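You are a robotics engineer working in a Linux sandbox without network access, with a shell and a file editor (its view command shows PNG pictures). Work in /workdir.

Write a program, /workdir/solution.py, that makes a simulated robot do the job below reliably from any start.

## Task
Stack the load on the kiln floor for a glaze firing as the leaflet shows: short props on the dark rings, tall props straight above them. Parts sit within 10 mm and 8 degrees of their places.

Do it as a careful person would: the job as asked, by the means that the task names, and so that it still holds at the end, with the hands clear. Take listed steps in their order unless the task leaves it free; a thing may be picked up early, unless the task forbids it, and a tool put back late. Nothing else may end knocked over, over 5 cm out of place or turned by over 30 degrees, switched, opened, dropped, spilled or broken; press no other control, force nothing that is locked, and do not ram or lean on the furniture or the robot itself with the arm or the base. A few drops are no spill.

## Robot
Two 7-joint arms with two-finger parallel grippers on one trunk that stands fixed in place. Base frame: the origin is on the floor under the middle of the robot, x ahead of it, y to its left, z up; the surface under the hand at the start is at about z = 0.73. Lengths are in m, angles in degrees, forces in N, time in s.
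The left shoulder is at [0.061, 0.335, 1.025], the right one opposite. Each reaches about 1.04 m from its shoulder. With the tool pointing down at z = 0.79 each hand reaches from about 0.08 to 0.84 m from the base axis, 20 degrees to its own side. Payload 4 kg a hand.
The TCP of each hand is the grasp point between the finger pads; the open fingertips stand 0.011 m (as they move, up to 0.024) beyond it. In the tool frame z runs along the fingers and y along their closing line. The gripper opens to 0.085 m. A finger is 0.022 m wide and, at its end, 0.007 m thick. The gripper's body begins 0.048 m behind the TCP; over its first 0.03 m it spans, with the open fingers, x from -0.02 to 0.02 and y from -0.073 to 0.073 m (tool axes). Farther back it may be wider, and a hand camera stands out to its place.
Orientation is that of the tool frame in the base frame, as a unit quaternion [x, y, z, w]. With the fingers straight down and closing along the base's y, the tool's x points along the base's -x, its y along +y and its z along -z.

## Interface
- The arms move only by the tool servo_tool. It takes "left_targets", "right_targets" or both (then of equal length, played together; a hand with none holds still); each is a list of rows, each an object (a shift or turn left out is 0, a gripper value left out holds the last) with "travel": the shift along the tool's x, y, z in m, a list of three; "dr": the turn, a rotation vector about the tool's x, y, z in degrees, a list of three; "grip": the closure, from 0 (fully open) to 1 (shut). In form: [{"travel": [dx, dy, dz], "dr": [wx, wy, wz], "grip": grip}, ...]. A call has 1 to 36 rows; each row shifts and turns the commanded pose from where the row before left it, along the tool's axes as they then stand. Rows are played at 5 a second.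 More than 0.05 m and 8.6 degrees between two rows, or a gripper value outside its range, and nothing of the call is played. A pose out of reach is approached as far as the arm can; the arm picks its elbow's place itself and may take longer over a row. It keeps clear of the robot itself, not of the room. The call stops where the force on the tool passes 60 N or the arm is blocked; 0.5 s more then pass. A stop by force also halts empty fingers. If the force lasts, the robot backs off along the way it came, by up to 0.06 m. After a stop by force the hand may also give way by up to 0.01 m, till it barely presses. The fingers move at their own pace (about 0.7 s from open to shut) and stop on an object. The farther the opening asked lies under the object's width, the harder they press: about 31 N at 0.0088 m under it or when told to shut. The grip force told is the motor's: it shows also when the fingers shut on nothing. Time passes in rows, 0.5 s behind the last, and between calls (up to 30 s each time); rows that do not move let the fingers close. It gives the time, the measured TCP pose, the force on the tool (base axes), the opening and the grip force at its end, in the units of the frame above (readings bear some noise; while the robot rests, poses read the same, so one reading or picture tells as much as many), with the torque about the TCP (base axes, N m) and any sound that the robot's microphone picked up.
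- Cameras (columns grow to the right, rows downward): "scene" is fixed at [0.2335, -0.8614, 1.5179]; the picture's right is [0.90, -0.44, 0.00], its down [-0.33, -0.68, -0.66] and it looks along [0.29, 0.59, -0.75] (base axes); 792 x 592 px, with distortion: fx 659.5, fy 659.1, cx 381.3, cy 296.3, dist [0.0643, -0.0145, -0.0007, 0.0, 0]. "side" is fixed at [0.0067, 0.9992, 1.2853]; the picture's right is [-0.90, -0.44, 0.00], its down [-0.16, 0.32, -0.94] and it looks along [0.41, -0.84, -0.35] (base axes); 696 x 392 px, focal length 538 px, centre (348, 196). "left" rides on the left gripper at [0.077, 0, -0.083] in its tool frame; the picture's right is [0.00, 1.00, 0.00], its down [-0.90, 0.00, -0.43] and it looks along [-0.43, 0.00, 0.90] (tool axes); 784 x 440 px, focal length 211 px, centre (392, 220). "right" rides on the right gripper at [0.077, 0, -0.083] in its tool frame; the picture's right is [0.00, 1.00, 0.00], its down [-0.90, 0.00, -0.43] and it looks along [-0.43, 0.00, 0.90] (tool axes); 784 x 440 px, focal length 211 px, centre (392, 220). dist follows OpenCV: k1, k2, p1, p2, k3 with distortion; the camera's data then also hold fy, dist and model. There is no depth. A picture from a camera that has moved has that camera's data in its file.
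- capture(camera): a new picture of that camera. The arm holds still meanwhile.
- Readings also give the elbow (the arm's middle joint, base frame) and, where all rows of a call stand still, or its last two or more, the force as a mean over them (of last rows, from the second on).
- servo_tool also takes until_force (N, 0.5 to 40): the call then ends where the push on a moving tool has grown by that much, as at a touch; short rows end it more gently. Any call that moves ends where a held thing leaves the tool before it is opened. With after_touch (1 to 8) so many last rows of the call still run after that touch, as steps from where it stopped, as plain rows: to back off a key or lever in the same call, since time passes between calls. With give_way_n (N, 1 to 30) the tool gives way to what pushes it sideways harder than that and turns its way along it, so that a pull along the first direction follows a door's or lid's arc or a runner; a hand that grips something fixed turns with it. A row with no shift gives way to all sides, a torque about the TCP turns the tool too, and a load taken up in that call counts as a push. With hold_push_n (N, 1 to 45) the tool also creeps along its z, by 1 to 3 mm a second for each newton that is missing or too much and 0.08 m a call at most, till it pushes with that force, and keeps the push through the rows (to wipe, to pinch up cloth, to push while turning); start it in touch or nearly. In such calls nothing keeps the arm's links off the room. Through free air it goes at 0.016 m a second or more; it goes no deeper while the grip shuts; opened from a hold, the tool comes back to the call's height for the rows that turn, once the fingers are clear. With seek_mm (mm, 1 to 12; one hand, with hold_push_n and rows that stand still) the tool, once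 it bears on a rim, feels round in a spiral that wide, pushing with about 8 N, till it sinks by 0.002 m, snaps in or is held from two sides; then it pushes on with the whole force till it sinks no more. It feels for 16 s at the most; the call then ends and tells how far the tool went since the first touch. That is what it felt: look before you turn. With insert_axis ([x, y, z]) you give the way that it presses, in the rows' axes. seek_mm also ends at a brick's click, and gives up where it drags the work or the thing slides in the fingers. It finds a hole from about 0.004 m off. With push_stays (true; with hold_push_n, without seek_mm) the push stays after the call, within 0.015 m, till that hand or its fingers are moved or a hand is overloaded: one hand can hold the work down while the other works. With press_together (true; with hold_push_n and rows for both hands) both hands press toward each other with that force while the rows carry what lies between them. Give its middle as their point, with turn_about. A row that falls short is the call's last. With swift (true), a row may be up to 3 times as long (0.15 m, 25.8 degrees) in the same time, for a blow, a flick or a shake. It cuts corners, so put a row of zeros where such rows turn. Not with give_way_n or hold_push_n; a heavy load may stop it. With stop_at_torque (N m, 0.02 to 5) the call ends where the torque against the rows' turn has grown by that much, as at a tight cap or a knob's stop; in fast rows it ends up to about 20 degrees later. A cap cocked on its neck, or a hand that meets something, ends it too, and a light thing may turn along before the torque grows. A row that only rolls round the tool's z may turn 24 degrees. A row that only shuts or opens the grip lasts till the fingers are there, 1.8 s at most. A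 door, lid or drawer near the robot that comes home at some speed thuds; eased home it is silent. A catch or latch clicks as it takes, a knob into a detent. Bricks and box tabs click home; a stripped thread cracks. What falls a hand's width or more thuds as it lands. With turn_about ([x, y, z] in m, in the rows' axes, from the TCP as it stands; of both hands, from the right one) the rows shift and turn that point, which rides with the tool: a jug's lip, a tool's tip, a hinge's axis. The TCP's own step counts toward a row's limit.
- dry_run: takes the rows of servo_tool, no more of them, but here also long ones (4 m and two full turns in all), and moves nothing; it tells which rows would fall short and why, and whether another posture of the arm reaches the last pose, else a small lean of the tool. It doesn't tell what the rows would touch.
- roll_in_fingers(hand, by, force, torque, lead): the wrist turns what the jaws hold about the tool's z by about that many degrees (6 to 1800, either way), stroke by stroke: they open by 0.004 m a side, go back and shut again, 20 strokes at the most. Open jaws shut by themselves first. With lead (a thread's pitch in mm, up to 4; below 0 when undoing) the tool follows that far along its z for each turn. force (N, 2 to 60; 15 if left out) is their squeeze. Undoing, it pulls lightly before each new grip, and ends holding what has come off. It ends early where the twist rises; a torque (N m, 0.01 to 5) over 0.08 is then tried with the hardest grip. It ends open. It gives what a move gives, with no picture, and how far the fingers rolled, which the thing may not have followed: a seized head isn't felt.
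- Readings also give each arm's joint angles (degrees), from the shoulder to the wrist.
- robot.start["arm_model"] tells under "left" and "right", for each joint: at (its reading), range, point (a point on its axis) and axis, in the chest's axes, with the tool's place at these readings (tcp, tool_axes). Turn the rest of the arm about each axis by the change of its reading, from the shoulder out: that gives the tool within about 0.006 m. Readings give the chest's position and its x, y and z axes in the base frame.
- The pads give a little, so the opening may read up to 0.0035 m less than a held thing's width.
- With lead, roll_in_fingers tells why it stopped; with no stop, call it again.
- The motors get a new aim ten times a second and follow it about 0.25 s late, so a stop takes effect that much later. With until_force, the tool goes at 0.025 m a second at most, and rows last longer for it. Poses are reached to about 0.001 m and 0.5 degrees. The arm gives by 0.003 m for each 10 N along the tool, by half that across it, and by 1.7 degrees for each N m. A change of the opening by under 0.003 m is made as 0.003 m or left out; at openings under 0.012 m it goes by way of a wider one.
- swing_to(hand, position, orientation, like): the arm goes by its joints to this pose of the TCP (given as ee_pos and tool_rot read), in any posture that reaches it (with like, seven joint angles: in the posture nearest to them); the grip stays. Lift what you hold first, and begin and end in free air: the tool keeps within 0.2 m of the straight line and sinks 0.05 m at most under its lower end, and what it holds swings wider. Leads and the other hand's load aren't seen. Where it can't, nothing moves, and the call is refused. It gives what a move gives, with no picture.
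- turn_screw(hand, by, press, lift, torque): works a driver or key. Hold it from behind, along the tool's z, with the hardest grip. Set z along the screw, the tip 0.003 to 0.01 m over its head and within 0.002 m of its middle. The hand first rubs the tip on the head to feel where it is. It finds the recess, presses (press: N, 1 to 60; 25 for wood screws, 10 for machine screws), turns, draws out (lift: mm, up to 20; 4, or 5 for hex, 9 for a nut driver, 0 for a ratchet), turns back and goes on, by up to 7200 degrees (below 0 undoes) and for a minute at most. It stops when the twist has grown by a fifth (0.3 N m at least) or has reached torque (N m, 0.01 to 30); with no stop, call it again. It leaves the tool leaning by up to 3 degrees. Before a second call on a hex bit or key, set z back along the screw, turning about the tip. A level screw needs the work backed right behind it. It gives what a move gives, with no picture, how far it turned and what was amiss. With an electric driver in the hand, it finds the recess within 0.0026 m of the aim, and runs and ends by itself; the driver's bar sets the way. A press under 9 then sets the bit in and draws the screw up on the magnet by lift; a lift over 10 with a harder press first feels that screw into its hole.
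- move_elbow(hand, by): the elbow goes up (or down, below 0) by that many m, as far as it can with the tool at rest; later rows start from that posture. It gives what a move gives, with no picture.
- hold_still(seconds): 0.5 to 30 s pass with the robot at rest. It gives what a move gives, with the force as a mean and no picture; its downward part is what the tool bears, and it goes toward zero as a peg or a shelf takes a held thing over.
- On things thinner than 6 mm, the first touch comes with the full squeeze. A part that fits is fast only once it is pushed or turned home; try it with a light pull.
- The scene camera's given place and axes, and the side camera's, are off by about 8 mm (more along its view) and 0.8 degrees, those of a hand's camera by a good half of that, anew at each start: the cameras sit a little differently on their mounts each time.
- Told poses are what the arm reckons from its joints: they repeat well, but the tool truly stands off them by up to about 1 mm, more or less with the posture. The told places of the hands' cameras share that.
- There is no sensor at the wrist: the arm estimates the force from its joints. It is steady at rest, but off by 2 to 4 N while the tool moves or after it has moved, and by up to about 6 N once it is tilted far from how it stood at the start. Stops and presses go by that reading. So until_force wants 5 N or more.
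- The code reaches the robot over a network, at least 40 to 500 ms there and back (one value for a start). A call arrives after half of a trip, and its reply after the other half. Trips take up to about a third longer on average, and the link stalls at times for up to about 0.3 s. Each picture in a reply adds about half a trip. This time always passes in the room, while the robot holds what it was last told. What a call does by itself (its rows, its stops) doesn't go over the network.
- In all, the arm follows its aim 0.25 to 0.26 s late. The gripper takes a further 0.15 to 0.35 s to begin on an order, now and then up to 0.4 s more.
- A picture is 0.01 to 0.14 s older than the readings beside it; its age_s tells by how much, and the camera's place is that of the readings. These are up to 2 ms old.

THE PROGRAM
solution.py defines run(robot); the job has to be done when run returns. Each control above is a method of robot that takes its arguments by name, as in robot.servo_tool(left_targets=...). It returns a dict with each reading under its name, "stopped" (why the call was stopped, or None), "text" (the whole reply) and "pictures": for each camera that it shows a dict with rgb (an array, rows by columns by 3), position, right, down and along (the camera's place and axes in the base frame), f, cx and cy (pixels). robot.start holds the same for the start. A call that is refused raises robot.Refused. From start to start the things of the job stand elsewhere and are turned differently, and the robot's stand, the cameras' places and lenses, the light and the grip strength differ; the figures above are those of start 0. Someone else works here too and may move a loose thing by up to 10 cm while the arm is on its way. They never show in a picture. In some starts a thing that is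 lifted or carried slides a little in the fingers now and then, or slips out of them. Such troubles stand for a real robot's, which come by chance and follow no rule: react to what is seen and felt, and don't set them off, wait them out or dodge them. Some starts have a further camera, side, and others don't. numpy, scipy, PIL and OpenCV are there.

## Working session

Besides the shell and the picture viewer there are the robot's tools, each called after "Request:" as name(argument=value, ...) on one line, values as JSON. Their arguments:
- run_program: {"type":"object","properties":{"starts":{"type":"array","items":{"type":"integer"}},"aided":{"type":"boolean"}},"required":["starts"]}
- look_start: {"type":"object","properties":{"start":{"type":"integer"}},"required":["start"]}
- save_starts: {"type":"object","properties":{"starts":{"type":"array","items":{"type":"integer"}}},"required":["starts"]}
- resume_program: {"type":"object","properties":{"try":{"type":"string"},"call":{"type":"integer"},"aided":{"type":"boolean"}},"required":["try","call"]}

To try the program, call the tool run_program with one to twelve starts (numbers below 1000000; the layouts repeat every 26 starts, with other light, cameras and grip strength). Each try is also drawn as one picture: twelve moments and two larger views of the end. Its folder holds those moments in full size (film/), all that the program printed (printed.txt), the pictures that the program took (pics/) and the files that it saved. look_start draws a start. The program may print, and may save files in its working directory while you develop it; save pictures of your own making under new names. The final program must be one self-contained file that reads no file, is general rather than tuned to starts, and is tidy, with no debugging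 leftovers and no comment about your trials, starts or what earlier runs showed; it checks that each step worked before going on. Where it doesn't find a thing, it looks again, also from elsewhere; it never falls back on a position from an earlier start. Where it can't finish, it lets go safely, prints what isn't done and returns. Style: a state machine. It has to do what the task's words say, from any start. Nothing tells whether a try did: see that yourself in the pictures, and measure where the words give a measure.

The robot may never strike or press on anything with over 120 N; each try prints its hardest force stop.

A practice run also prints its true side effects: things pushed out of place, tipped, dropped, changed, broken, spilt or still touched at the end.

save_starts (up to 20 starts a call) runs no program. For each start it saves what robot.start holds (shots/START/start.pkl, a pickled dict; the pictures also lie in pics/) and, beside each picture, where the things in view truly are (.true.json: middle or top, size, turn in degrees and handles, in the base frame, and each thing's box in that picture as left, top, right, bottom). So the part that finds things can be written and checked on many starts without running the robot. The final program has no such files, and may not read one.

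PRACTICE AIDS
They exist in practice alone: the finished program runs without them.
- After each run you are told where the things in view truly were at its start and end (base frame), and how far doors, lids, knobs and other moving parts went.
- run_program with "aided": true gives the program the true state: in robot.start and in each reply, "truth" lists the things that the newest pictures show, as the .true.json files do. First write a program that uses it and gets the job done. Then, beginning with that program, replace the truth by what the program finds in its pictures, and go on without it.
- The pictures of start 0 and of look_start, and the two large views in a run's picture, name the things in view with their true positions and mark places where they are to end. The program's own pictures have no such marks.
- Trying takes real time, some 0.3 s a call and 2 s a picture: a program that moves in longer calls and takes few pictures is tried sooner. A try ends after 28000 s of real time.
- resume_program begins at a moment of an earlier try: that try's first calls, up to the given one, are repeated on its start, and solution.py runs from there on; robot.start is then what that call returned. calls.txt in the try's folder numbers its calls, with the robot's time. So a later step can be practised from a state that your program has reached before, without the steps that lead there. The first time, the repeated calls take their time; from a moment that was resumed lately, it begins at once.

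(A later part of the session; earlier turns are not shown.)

View /workdir/view/a.png

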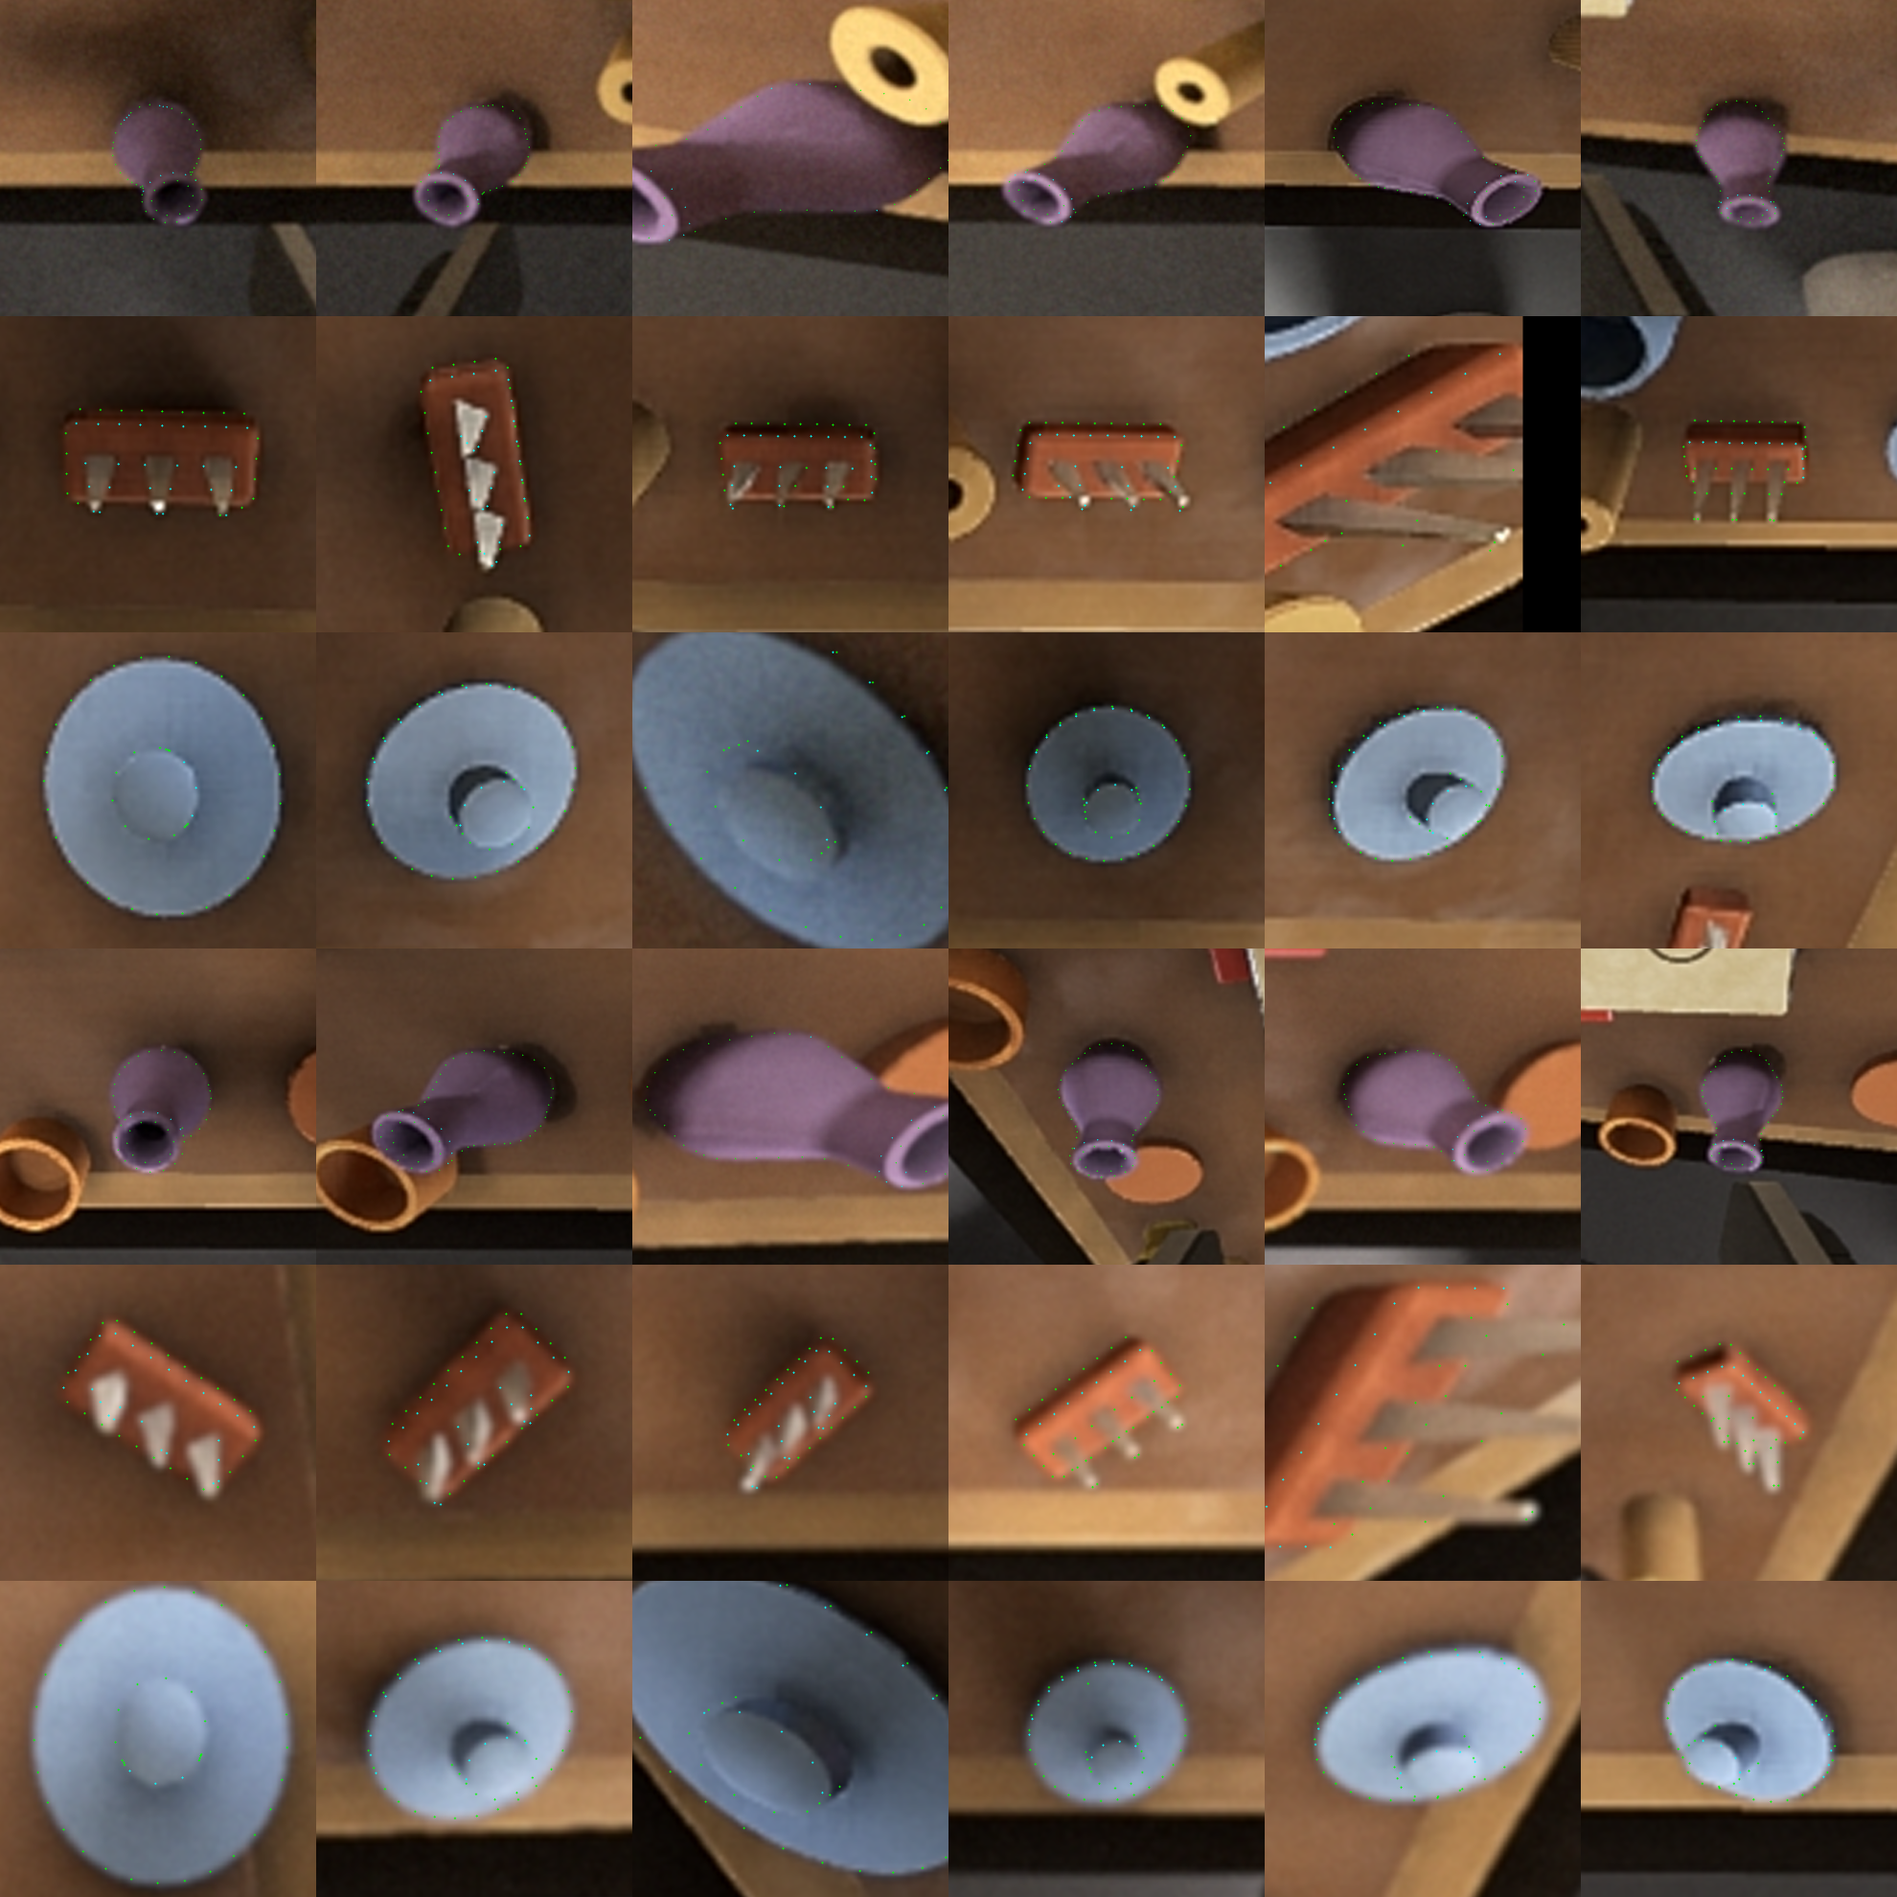

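```bash
cd /workdir && ls src dev && cat src/10_geom.py src/20_shapes.py
```

```text
dev:
c0.py
c1.py
c2.py
cal_008_start1.pkl
cal_008_start3.pkl
cal_012_start11.pkl
cal_012_start13.pkl
cal_012_start15.pkl
cal_012_start16.pkl
cal_012_start2.pkl
cal_012_start20.pkl
cal_012_start4.pkl
cal_012_start6.pkl
cal_012_start8.pkl
cal_012_start9.pkl
collect.py
cone.py
fuse.py
fuse2.py
g1.py
grid.py
h.py
ik0.py
leaf.py
lib0.py
lib1.py
mont.py
prof.py
rect.py
sc_008_start1.pkl
sc_008_start3.pkl
sc_012_start11.pkl
sc_012_start13.pkl
sc_012_start15.pkl
sc_012_start16.pkl
sc_012_start2.pkl
sc_012_start20.pkl
sc_012_start4.pkl
sc_012_start6.pkl
sc_012_start8.pkl
sc_012_start9.pkl
show.py
t1.py
t2.py
t3.py
t4.py
t5.py
t6.py
t7.py
t8.py
tr.py
v0.py
x0.npy
x3.npy
x_007_start0.npy
x_008_start1.npy
x_008_start3.npy

src:
10_geom.py
20_shapes.py
30_vision.py
35_scene.py
40_arm.py
"""Stacks a kiln load for a glaze firing, as the leaflet shows.

The hand cameras are calibrated on the kiln floor, and every part is found by fitting its outline
to pictures from several sides. A state machine then takes the leaflet's steps in their order.
Lengths are in metres and angles in degrees, but for the tables of sizes, which are in millimetres.
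"""
import itertools
from dataclasses import dataclass

import cv2
import numpy as np
from scipy.optimize import least_squares
from scipy.spatial import cKDTree
from scipy.spatial.transform import Rotation

MM = 1e-3
UP = np.array([0.0, 0.0, 1.0])
FLAT = np.array([1.0, 1.0, 0.0])
HAND_DOWN = np.diag([-1.0, 1.0, -1.0])
CAMERA_IN_TOOL = np.array([0.077, 0.0, -0.083])
FULL_GAP = 0.085


# ---------------------------------------------------------------------------------------------
# Geometry
# ---------------------------------------------------------------------------------------------

def dot(a, b):
    return np.einsum("...i,...i->...", a, b)


def length(v):
    return np.sqrt(dot(v, v))


def unit(v):
    return v / np.maximum(length(v), 1e-12)[..., None]


def turn(vector):
    """Rotation matrix of a rotation vector in degrees."""
    return Rotation.from_rotvec(vector, degrees=True).as_matrix()


def turn_vector(R):
    return Rotation.from_matrix(R).as_rotvec(degrees=True)


def spin(yaw):
    return turn(np.multiply.outer(yaw, UP))


def angle(a, b):
    return np.degrees(np.arctan2(length(np.cross(a, b)), dot(a, b)))


def angle_about(a, b, axis):
    return np.degrees(np.arctan2(dot(np.cross(a, b), axis), dot(a, b)))


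def tipping(a, b):
    """Rotation vector of the least turn that takes direction a to b."""
    return unit(np.cross(a, b)) * angle(a, b)[..., None]


def heading(v):
    return np.degrees(np.arctan2(v[..., 1], v[..., 0]))


def wrap(a, period=360.0):
    return (a + period / 2) % period - period / 2


def tool_axes(yaw, lean=(0.0, 0.0, 0.0)):
    """The tool pointing down, turned about the vertical, then leant by a rotation vector."""
    return turn(lean) @ spin(yaw) @ HAND_DOWN


class Pose:
    """A rigid pose, or an array of them."""

    def __init__(self, p, R=np.eye(3)):
        p, R = np.asarray(p, float), np.asarray(R, float)
        count = np.broadcast_shapes(p.shape[:-1], R.shape[:-2])
        self.p, self.R = np.broadcast_to(p, count + (3,)), np.broadcast_to(R, count + (3, 3))

    def __matmul__(self, other):
        return Pose(self.p + dot(self.R, other.p[..., None, :]), self.R @ other.R)

    def __getitem__(self, index):
        return Pose(self.p[index], self.R[index])

    def __len__(self):
        return len(self.p)

    @staticmethod
    def join(poses):
        return Pose(np.concatenate([q.p.reshape(-1, 3) for q in poses]),
                    np.concatenate([q.R.reshape(-1, 3, 3) for q in poses]))

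    @property
    def axis(self):
        return self.R[..., 2]

    def inverse(self):
        back = np.swapaxes(self.R, -1, -2)
        return Pose(-dot(back, self.p[..., None, :]), back)

    def outer(self, points):
        """Own coordinates to base coordinates."""
        return points @ np.swapaxes(self.R, -1, -2) + self.p[..., None, :]

    def inner(self, points):
        return (points - self.p[..., None, :]) @ self.R

    def shifted(self, by):
        return Pose(self.p + by, self.R)

    def raised(self, by):
        return self.shifted(np.multiply.outer(by, UP))


# ---------------------------------------------------------------------------------------------
# Shapes. Each has its origin in the middle of its foot and its z upward.
# ---------------------------------------------------------------------------------------------

def marks(points, tangents, first, second, crease):
    """Points on an edge, with its direction, the normals of its two faces, and how well it shows
    where both faces are in view. A crease of 1 is a mark on the first face, and is seen only with it."""
    return np.concatenate(np.broadcast_arrays(points * MM, tangents, first, second, [crease] * 3), -1).reshape(-1, 5, 3)


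def circle(radius, middle, first, second, crease, count=None):
    """A level circle; its faces' normals are given as (outward, upward)."""
    count = count or max(10, round(1.2 * radius))
    out = spin(np.arange(count) * 360 / count)[..., 0]
    return marks(out * radius + middle, np.cross(UP, out), out * first[0] + UP * first[1],
                 out * second[0] + UP * second[1], crease)


def rim(corners, top, sides, crease, spacing):
    """The edges round a flat face; sides gives the normals of the faces that meet it."""
    found = []
    for a, b, side in zip(corners, np.roll(corners, -1, 0), sides):
        count = max(2, round(length(b - a) / spacing))
        found.append(marks(a + np.outer((np.arange(count) + 0.5) / count, b - a), unit(b - a), top, side, crease))
    return np.concatenate(found)


def rectangle(middle, wide, deep, spacing, crease=1.0, facing=1, outward=1):
    corners = middle + np.array([[-1, -1, 0], [1, -1, 0], [1, 1, 0], [-1, 1, 0]]) * [wide / 2, deep / 2, 0]
    return rim(corners, UP * facing, spin([-90, 0, 90, 180])[..., 0] * outward, crease, spacing)


def spike(foot, tip):
    """The edges of a pointed cone with these corners at its foot."""
    foot = np.array(foot, float)
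    faces = unit(np.cross(np.roll(foot, -1, 0) - foot, tip - foot))
    along = np.array([[0.15], [0.5], [0.85]])
    return np.concatenate([marks(corner + along * (tip - corner), unit(tip - corner), faces[i - 1], faces[i], 0.0)
                           for i, corner in enumerate(foot)])


@dataclass
class Pinch:
    """How a part is held: at a height on its axis, with the fingertips a depth beyond that, and
    across a width in each of some directions (none for a round part)."""
    height: float
    depth: float
    widths: tuple
    directions: tuple = ()


class Shape:
    """What all shapes have. A colour is a hue in degrees, its tolerance, and a range of saturation."""
    period = 0
    reversible = False

    def __init__(self, name, colour, edges, hull, pinch):
        self.name, self.colour, self.edges, self.hull, self.pinch = name, colour, edges, hull * MM, pinch
        self.height = self.hull[:, 2].max()
        self.middle = UP * self.height / 2
        self.radius = length(self.hull - self.middle).max()

    def outline(self, eye):
        """Points, tangents and weights of the edges that show from an eye, in own coordinates."""
        points, tangents, first, second, crease = np.swapaxes(self.edges, 0, 1)
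        sight = unit(eye - points)
        one, other = np.clip(dot(sight, first) / 0.3, 0, 1), np.clip(dot(sight, second) / 0.3, 0, 1)
        weights = np.where(crease[:, 0] == 1, one, ((one > 0) ^ (other > 0)) + np.minimum(one, other) * crease[:, 0])
        weights = weights * np.sqrt(1 - np.minimum(dot(sight, tangents) ** 2, 1))
        return np.broadcast_to(points, one.shape + (3,)), np.broadcast_to(tangents, one.shape + (3,)), weights


class Turned(Shape):
    """A round part, from its outer profile as (radius, height) and the radius of its mouth."""
    CELL, SPAN = 0.25, 100

    def __init__(self, name, colour, profile, mouth, pinch, reversible=False):
        profile = np.array(profile, float)
        closed = np.vstack([[0, 0], profile, [0, profile[-1, 1]]])
        runs = np.diff(closed, axis=0)
        normals = unit(runs[:, ::-1] * [1, -1])
        edges, walls = [], []
        for (r, z), below, above in zip(profile, normals, normals[1:]):
            bend = np.degrees(np.arctan2(below[0] * above[1] - below[1] * above[0], dot(below, above)))
            if bend > 0:
                edges.append(circle(r, UP * z, below, above, 0.5 * (bend > 60)))
        if mouth:
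            edges.append(circle(mouth, UP * profile[-1, 1], (0, 1), (-1, 0), 1.0))
        if mouth and reversible:
            edges.append(circle(mouth, UP * 0, (0, -1), (-1, 0), 1.0))
        for start, run, normal in zip(closed, runs, normals):
            count = round(abs(run[1]) / 5.3)
            walls += [np.r_[(start + run * (i + 0.5) / count) * MM, normal] for i in range(count)]
        hull = np.concatenate([circle(r, UP * z, (0, 1), (0, 1), 0.0, 16)[:, 0] for r, z in profile]) / MM
        super().__init__(name, colour, np.concatenate(edges), hull, pinch)
        self.walls, self.reversible = np.repeat(walls, 2, 0), reversible
        section = np.zeros(np.int32(np.array([2, 1]) * self.SPAN / self.CELL), np.uint8)
        cv2.fillPoly(section, [np.int32((closed + [0, self.SPAN]) / self.CELL)], 1)
        outside, inside = (cv2.distanceTransform(m, cv2.DIST_L2, cv2.DIST_MASK_PRECISE) for m in (1 - section, section))
        self.table = (outside - inside) * self.CELL * MM

    def outline(self, eye):
        r, z, outward, upward = self.walls.T
        cosine = (r - upward * (eye[..., 2] - z) / outward) / np.maximum(length(eye[..., :2]), 1e-9)
        a = np.arctan2(eye[..., 1], eye[..., 0]) + np.arccos(np.clip(cosine, -1, 1)) * (-1) ** np.arange(len(r))
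        out = np.stack([np.cos(a), np.sin(a), 0 * a], -1)
        limbs = (out * r[:, None] + np.outer(z, UP), np.outer(outward, UP) - out * upward[:, None],
                 (np.abs(cosine) < 0.95) * np.sqrt(np.maximum(1 - cosine ** 2, 0)))
        return [np.concatenate(pair, a.ndim - 1) for pair in zip(super().outline(eye), limbs)]

    def distance(self, points):
        """Signed distance from the surface."""
        at = np.stack([points[..., 2] / MM + self.SPAN, length(points[..., :2]) / MM], -1) / self.CELL
        cell = np.clip(at, 0, np.array(self.table.shape) - 1).astype(int)
        return self.table[cell[..., 0], cell[..., 1]] + np.maximum(length(at - cell) - 2, 0) * self.CELL * MM


class Blocks(Shape):
    """A part made of boxes, less some holes, each as (middle, size). It looks the same after a
    turn by its period."""

    def __init__(self, name, colour, boxes, edges, period, holes=(), pinch=None):
        signs = np.array(list(itertools.product((-0.5, 0, 0.5), repeat=3)))
        hull = np.concatenate([middle + signs * size for middle, size in boxes])
        super().__init__(name, colour, np.concatenate(edges), hull, pinch)
        self.boxes, self.holes, self.period = np.array(boxes) * MM, np.array(holes) * MM, period

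    def distance(self, points):
        def box(middle, size):
            beyond = np.abs(points - middle) - size / 2
            return length(np.maximum(beyond, 0)) + np.minimum(beyond.max(-1), 0)
        return np.max([np.min([box(*b) for b in self.boxes], 0)] + [-box(*h) for h in self.holes], 0)


PROP_SPOTS = ((-66, -47), (66, -47), (0, 47))
FRONT_SPOT, LEFT_SPOT, RIGHT_SPOT = (0, -42), (-58, 28), (58, 28)
RINGS = np.concatenate([circle(13, (*spot, 45), (0, 1), (0, 1), 1.0, 20) for spot in PROP_SPOTS])

TABLE = Blocks("table", None, [((0, 0, -20), (4000, 4000, 40))], [rectangle(UP * 0, 4000, 4000, 4000)], 90)
BOARD = Blocks("board", None, [((0, 0, 4.5), (328, 800, 9))], [rectangle(UP * 9, 328, 800, 25)], 180)
LEAFLET = Blocks("leaflet", None, [((0, 0, 6), (300, 420, 12))], [rectangle(UP * 12, 300, 420, 15)], 180)
FLOOR = Blocks("kiln floor", (44, 14, 0.1, 0.55), [((0, 0, 22.5), (220, 180, 45)), ((0, -97, 24), (60, 14, 24))],
               [rectangle(UP * 45, 215, 175, 14), RINGS], 360)
BATT = Blocks("batt", (40, 180, 0.0, 0.4), [((0, 0, 4.5), (170, 130, 9))],
              [rectangle(UP * 9, 170, 130, 12)] + [rectangle((u, 0, 9), 24, 34, 9, outward=-1) for u in (-23, 23)], 180,
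              holes=[((u, 0, 4.5), (24, 34, 90)) for u in (-23, 23)], pinch=Pinch(4.5, 7, (22, 22), (0, 180)))
CONE_PACK = Blocks("cone pack", (17, 4.5, 0.58, 0.85), [((0, 0, 6), (44, 20, 12)), ((0, -1, 23), (30, 2, 24))],
                   [rectangle(UP * 11, 42.8, 19.4, 5, 0.3), rectangle(UP * 0.8, 42.8, 19.4, 5, 0.3, facing=-1)]
                   + [spike([(u, -4.2, 12), (u + 4.3, 3, 12), (u - 4.3, 3, 12)], np.array([u, -2, 38.5])) for u in (-13, 0, 13)],
                   360, pinch=Pinch(8, 5, (44, 20, 44, 20), (0, 90, 180, 270)))
TAN = (33, 5, 0.47, 0.78)
BLUE = (215, 25, 0.09, 0.7)
SHORT_PROP = Turned("short prop", TAN, [(12.8, 0), (12.9, 42)], 4.4, Pinch(28, 14, (26,)), reversible=True)
TALL_PROP = Turned("tall prop", TAN, [(12.8, 0), (12.9, 62)], 4.4, Pinch(44, 14, (26,)), reversible=True)
DISH = Turned("salt dish", (8, 7, 0.33, 0.68), [(16, 0), (20.5, 7), (22, 25.8)], 18.1, Pinch(20, 10, (44,)))
EGG_CUP = Turned("egg cup", (42, 6, 0.6, 0.92), [(16.2, 0), (16, 4.3), (11.5, 10.3), (19.8, 23.4), (20.1, 41.8)], 16, Pinch(35, 10, (40,)))
TUMBLER = Turned("tumbler", (92, 28, 0.2, 0.6), [(16.2, 0), (17.9, 3.6), (20.1, 49.8)], 16, Pinch(40, 14, (39,)))
CUP = Turned("cup", (25, 5, 0.66, 0.95), [(15, 0), (20.8, 8.7), (22.1, 34)], 18, Pinch(28, 14, (44,)))
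DISC = Turned("disc", (22, 5, 0.6, 0.82), [(24, 0), (24.7, 9.9)], 0, Pinch(6.5, 4.5, (50,)), reversible=True)
JAR = Turned("jar", BLUE, [(19.2, 0), (23.8, 7.8), (24, 33.2), (20.3, 41.8)], 17.2, Pinch(28, 14, (48,)))
LID = Turned("lid", BLUE, [(13.6, 0), (16, 7), (23, 7), (23.2, 9.5), (7.5, 13.8), (7.6, 27.3)], 0, Pinch(23, 6, (15,)))
VASE = Turned("vase", (315, 32, 0.15, 0.5), [(13, 0), (20, 17), (20.5, 22), (11.7, 42), (10.3, 49), (12.2, 62)], 8.4, Pinch(52, 9, (23,)))


@dataclass(eq=False)
class Thing:
    shape: Shape
    pose: Pose

    @property
    def middle(self):
        return self.pose.p + self.pose.R @ self.shape.middle

    @property
    def top(self):
        return self.pose.outer(self.shape.hull)[:, 2].max()

    @property
    def tilt(self):
        return angle(self.pose.axis, UP)

    def distance(self, points):
        return self.shape.distance(self.pose.inner(points))


def fingertip(gap):
    """How far beyond the TCP the fingertips stand at an opening."""
    return np.sqrt(0.0575 ** 2 - (gap / 2 - 0.0055) ** 2) - 0.033


def hand_parts(gap):
    """The hand at an opening, as groups of spheres (x, y, z, radius) in the tool frame."""
    def bar(xs, a, b, count):
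        return np.array([(x, *q) for x in xs for q in np.linspace(a, b, count)]) * MM
    y, z = gap / MM / 2, fingertip(gap) / MM
    wide, narrow = (-9, -3, 3, 9), (-7, 7)
    finger = [np.vstack([bar(wide, (y + 2, z - 2, 2), (y + 2, z - 36, 2), 7), bar(wide, (y + 5, z - 2, 2), (y + 5, z - 6, 2), 2),
                         bar(wide, (y + 11, z - 10, 2), (y + 11, z - 36, 2), 5)]),
              np.vstack([bar(narrow, (y + 9, z - 44, 8), (y + 25, z - 51, 8), 3), bar(narrow, (y + 32, z - 58, 9), (63, -90, 9), 5)]),
              bar((-12, 0, 12), (y + 8, z - 50, 8), (13, -80, 8), 5)]
    body = [bar((-10, 10), (-20, -65, 17), (20, -65, 17), 3), bar((0,), (-18, -92, 34), (18, -92, 34), 2),
            bar((0,), (0, -125, 50), (0, -320, 56), 7), bar((-42,), (-8, -98, 20), (8, -98, 20), 2),
            bar((58, 83), (0, -99, 26), (0, -99, 26), 1), bar((62,), (-28, -155, 32), (28, -155, 32), 3)]
    return finger + [part * [1, -1, 1, 1] for part in finger] + body
```

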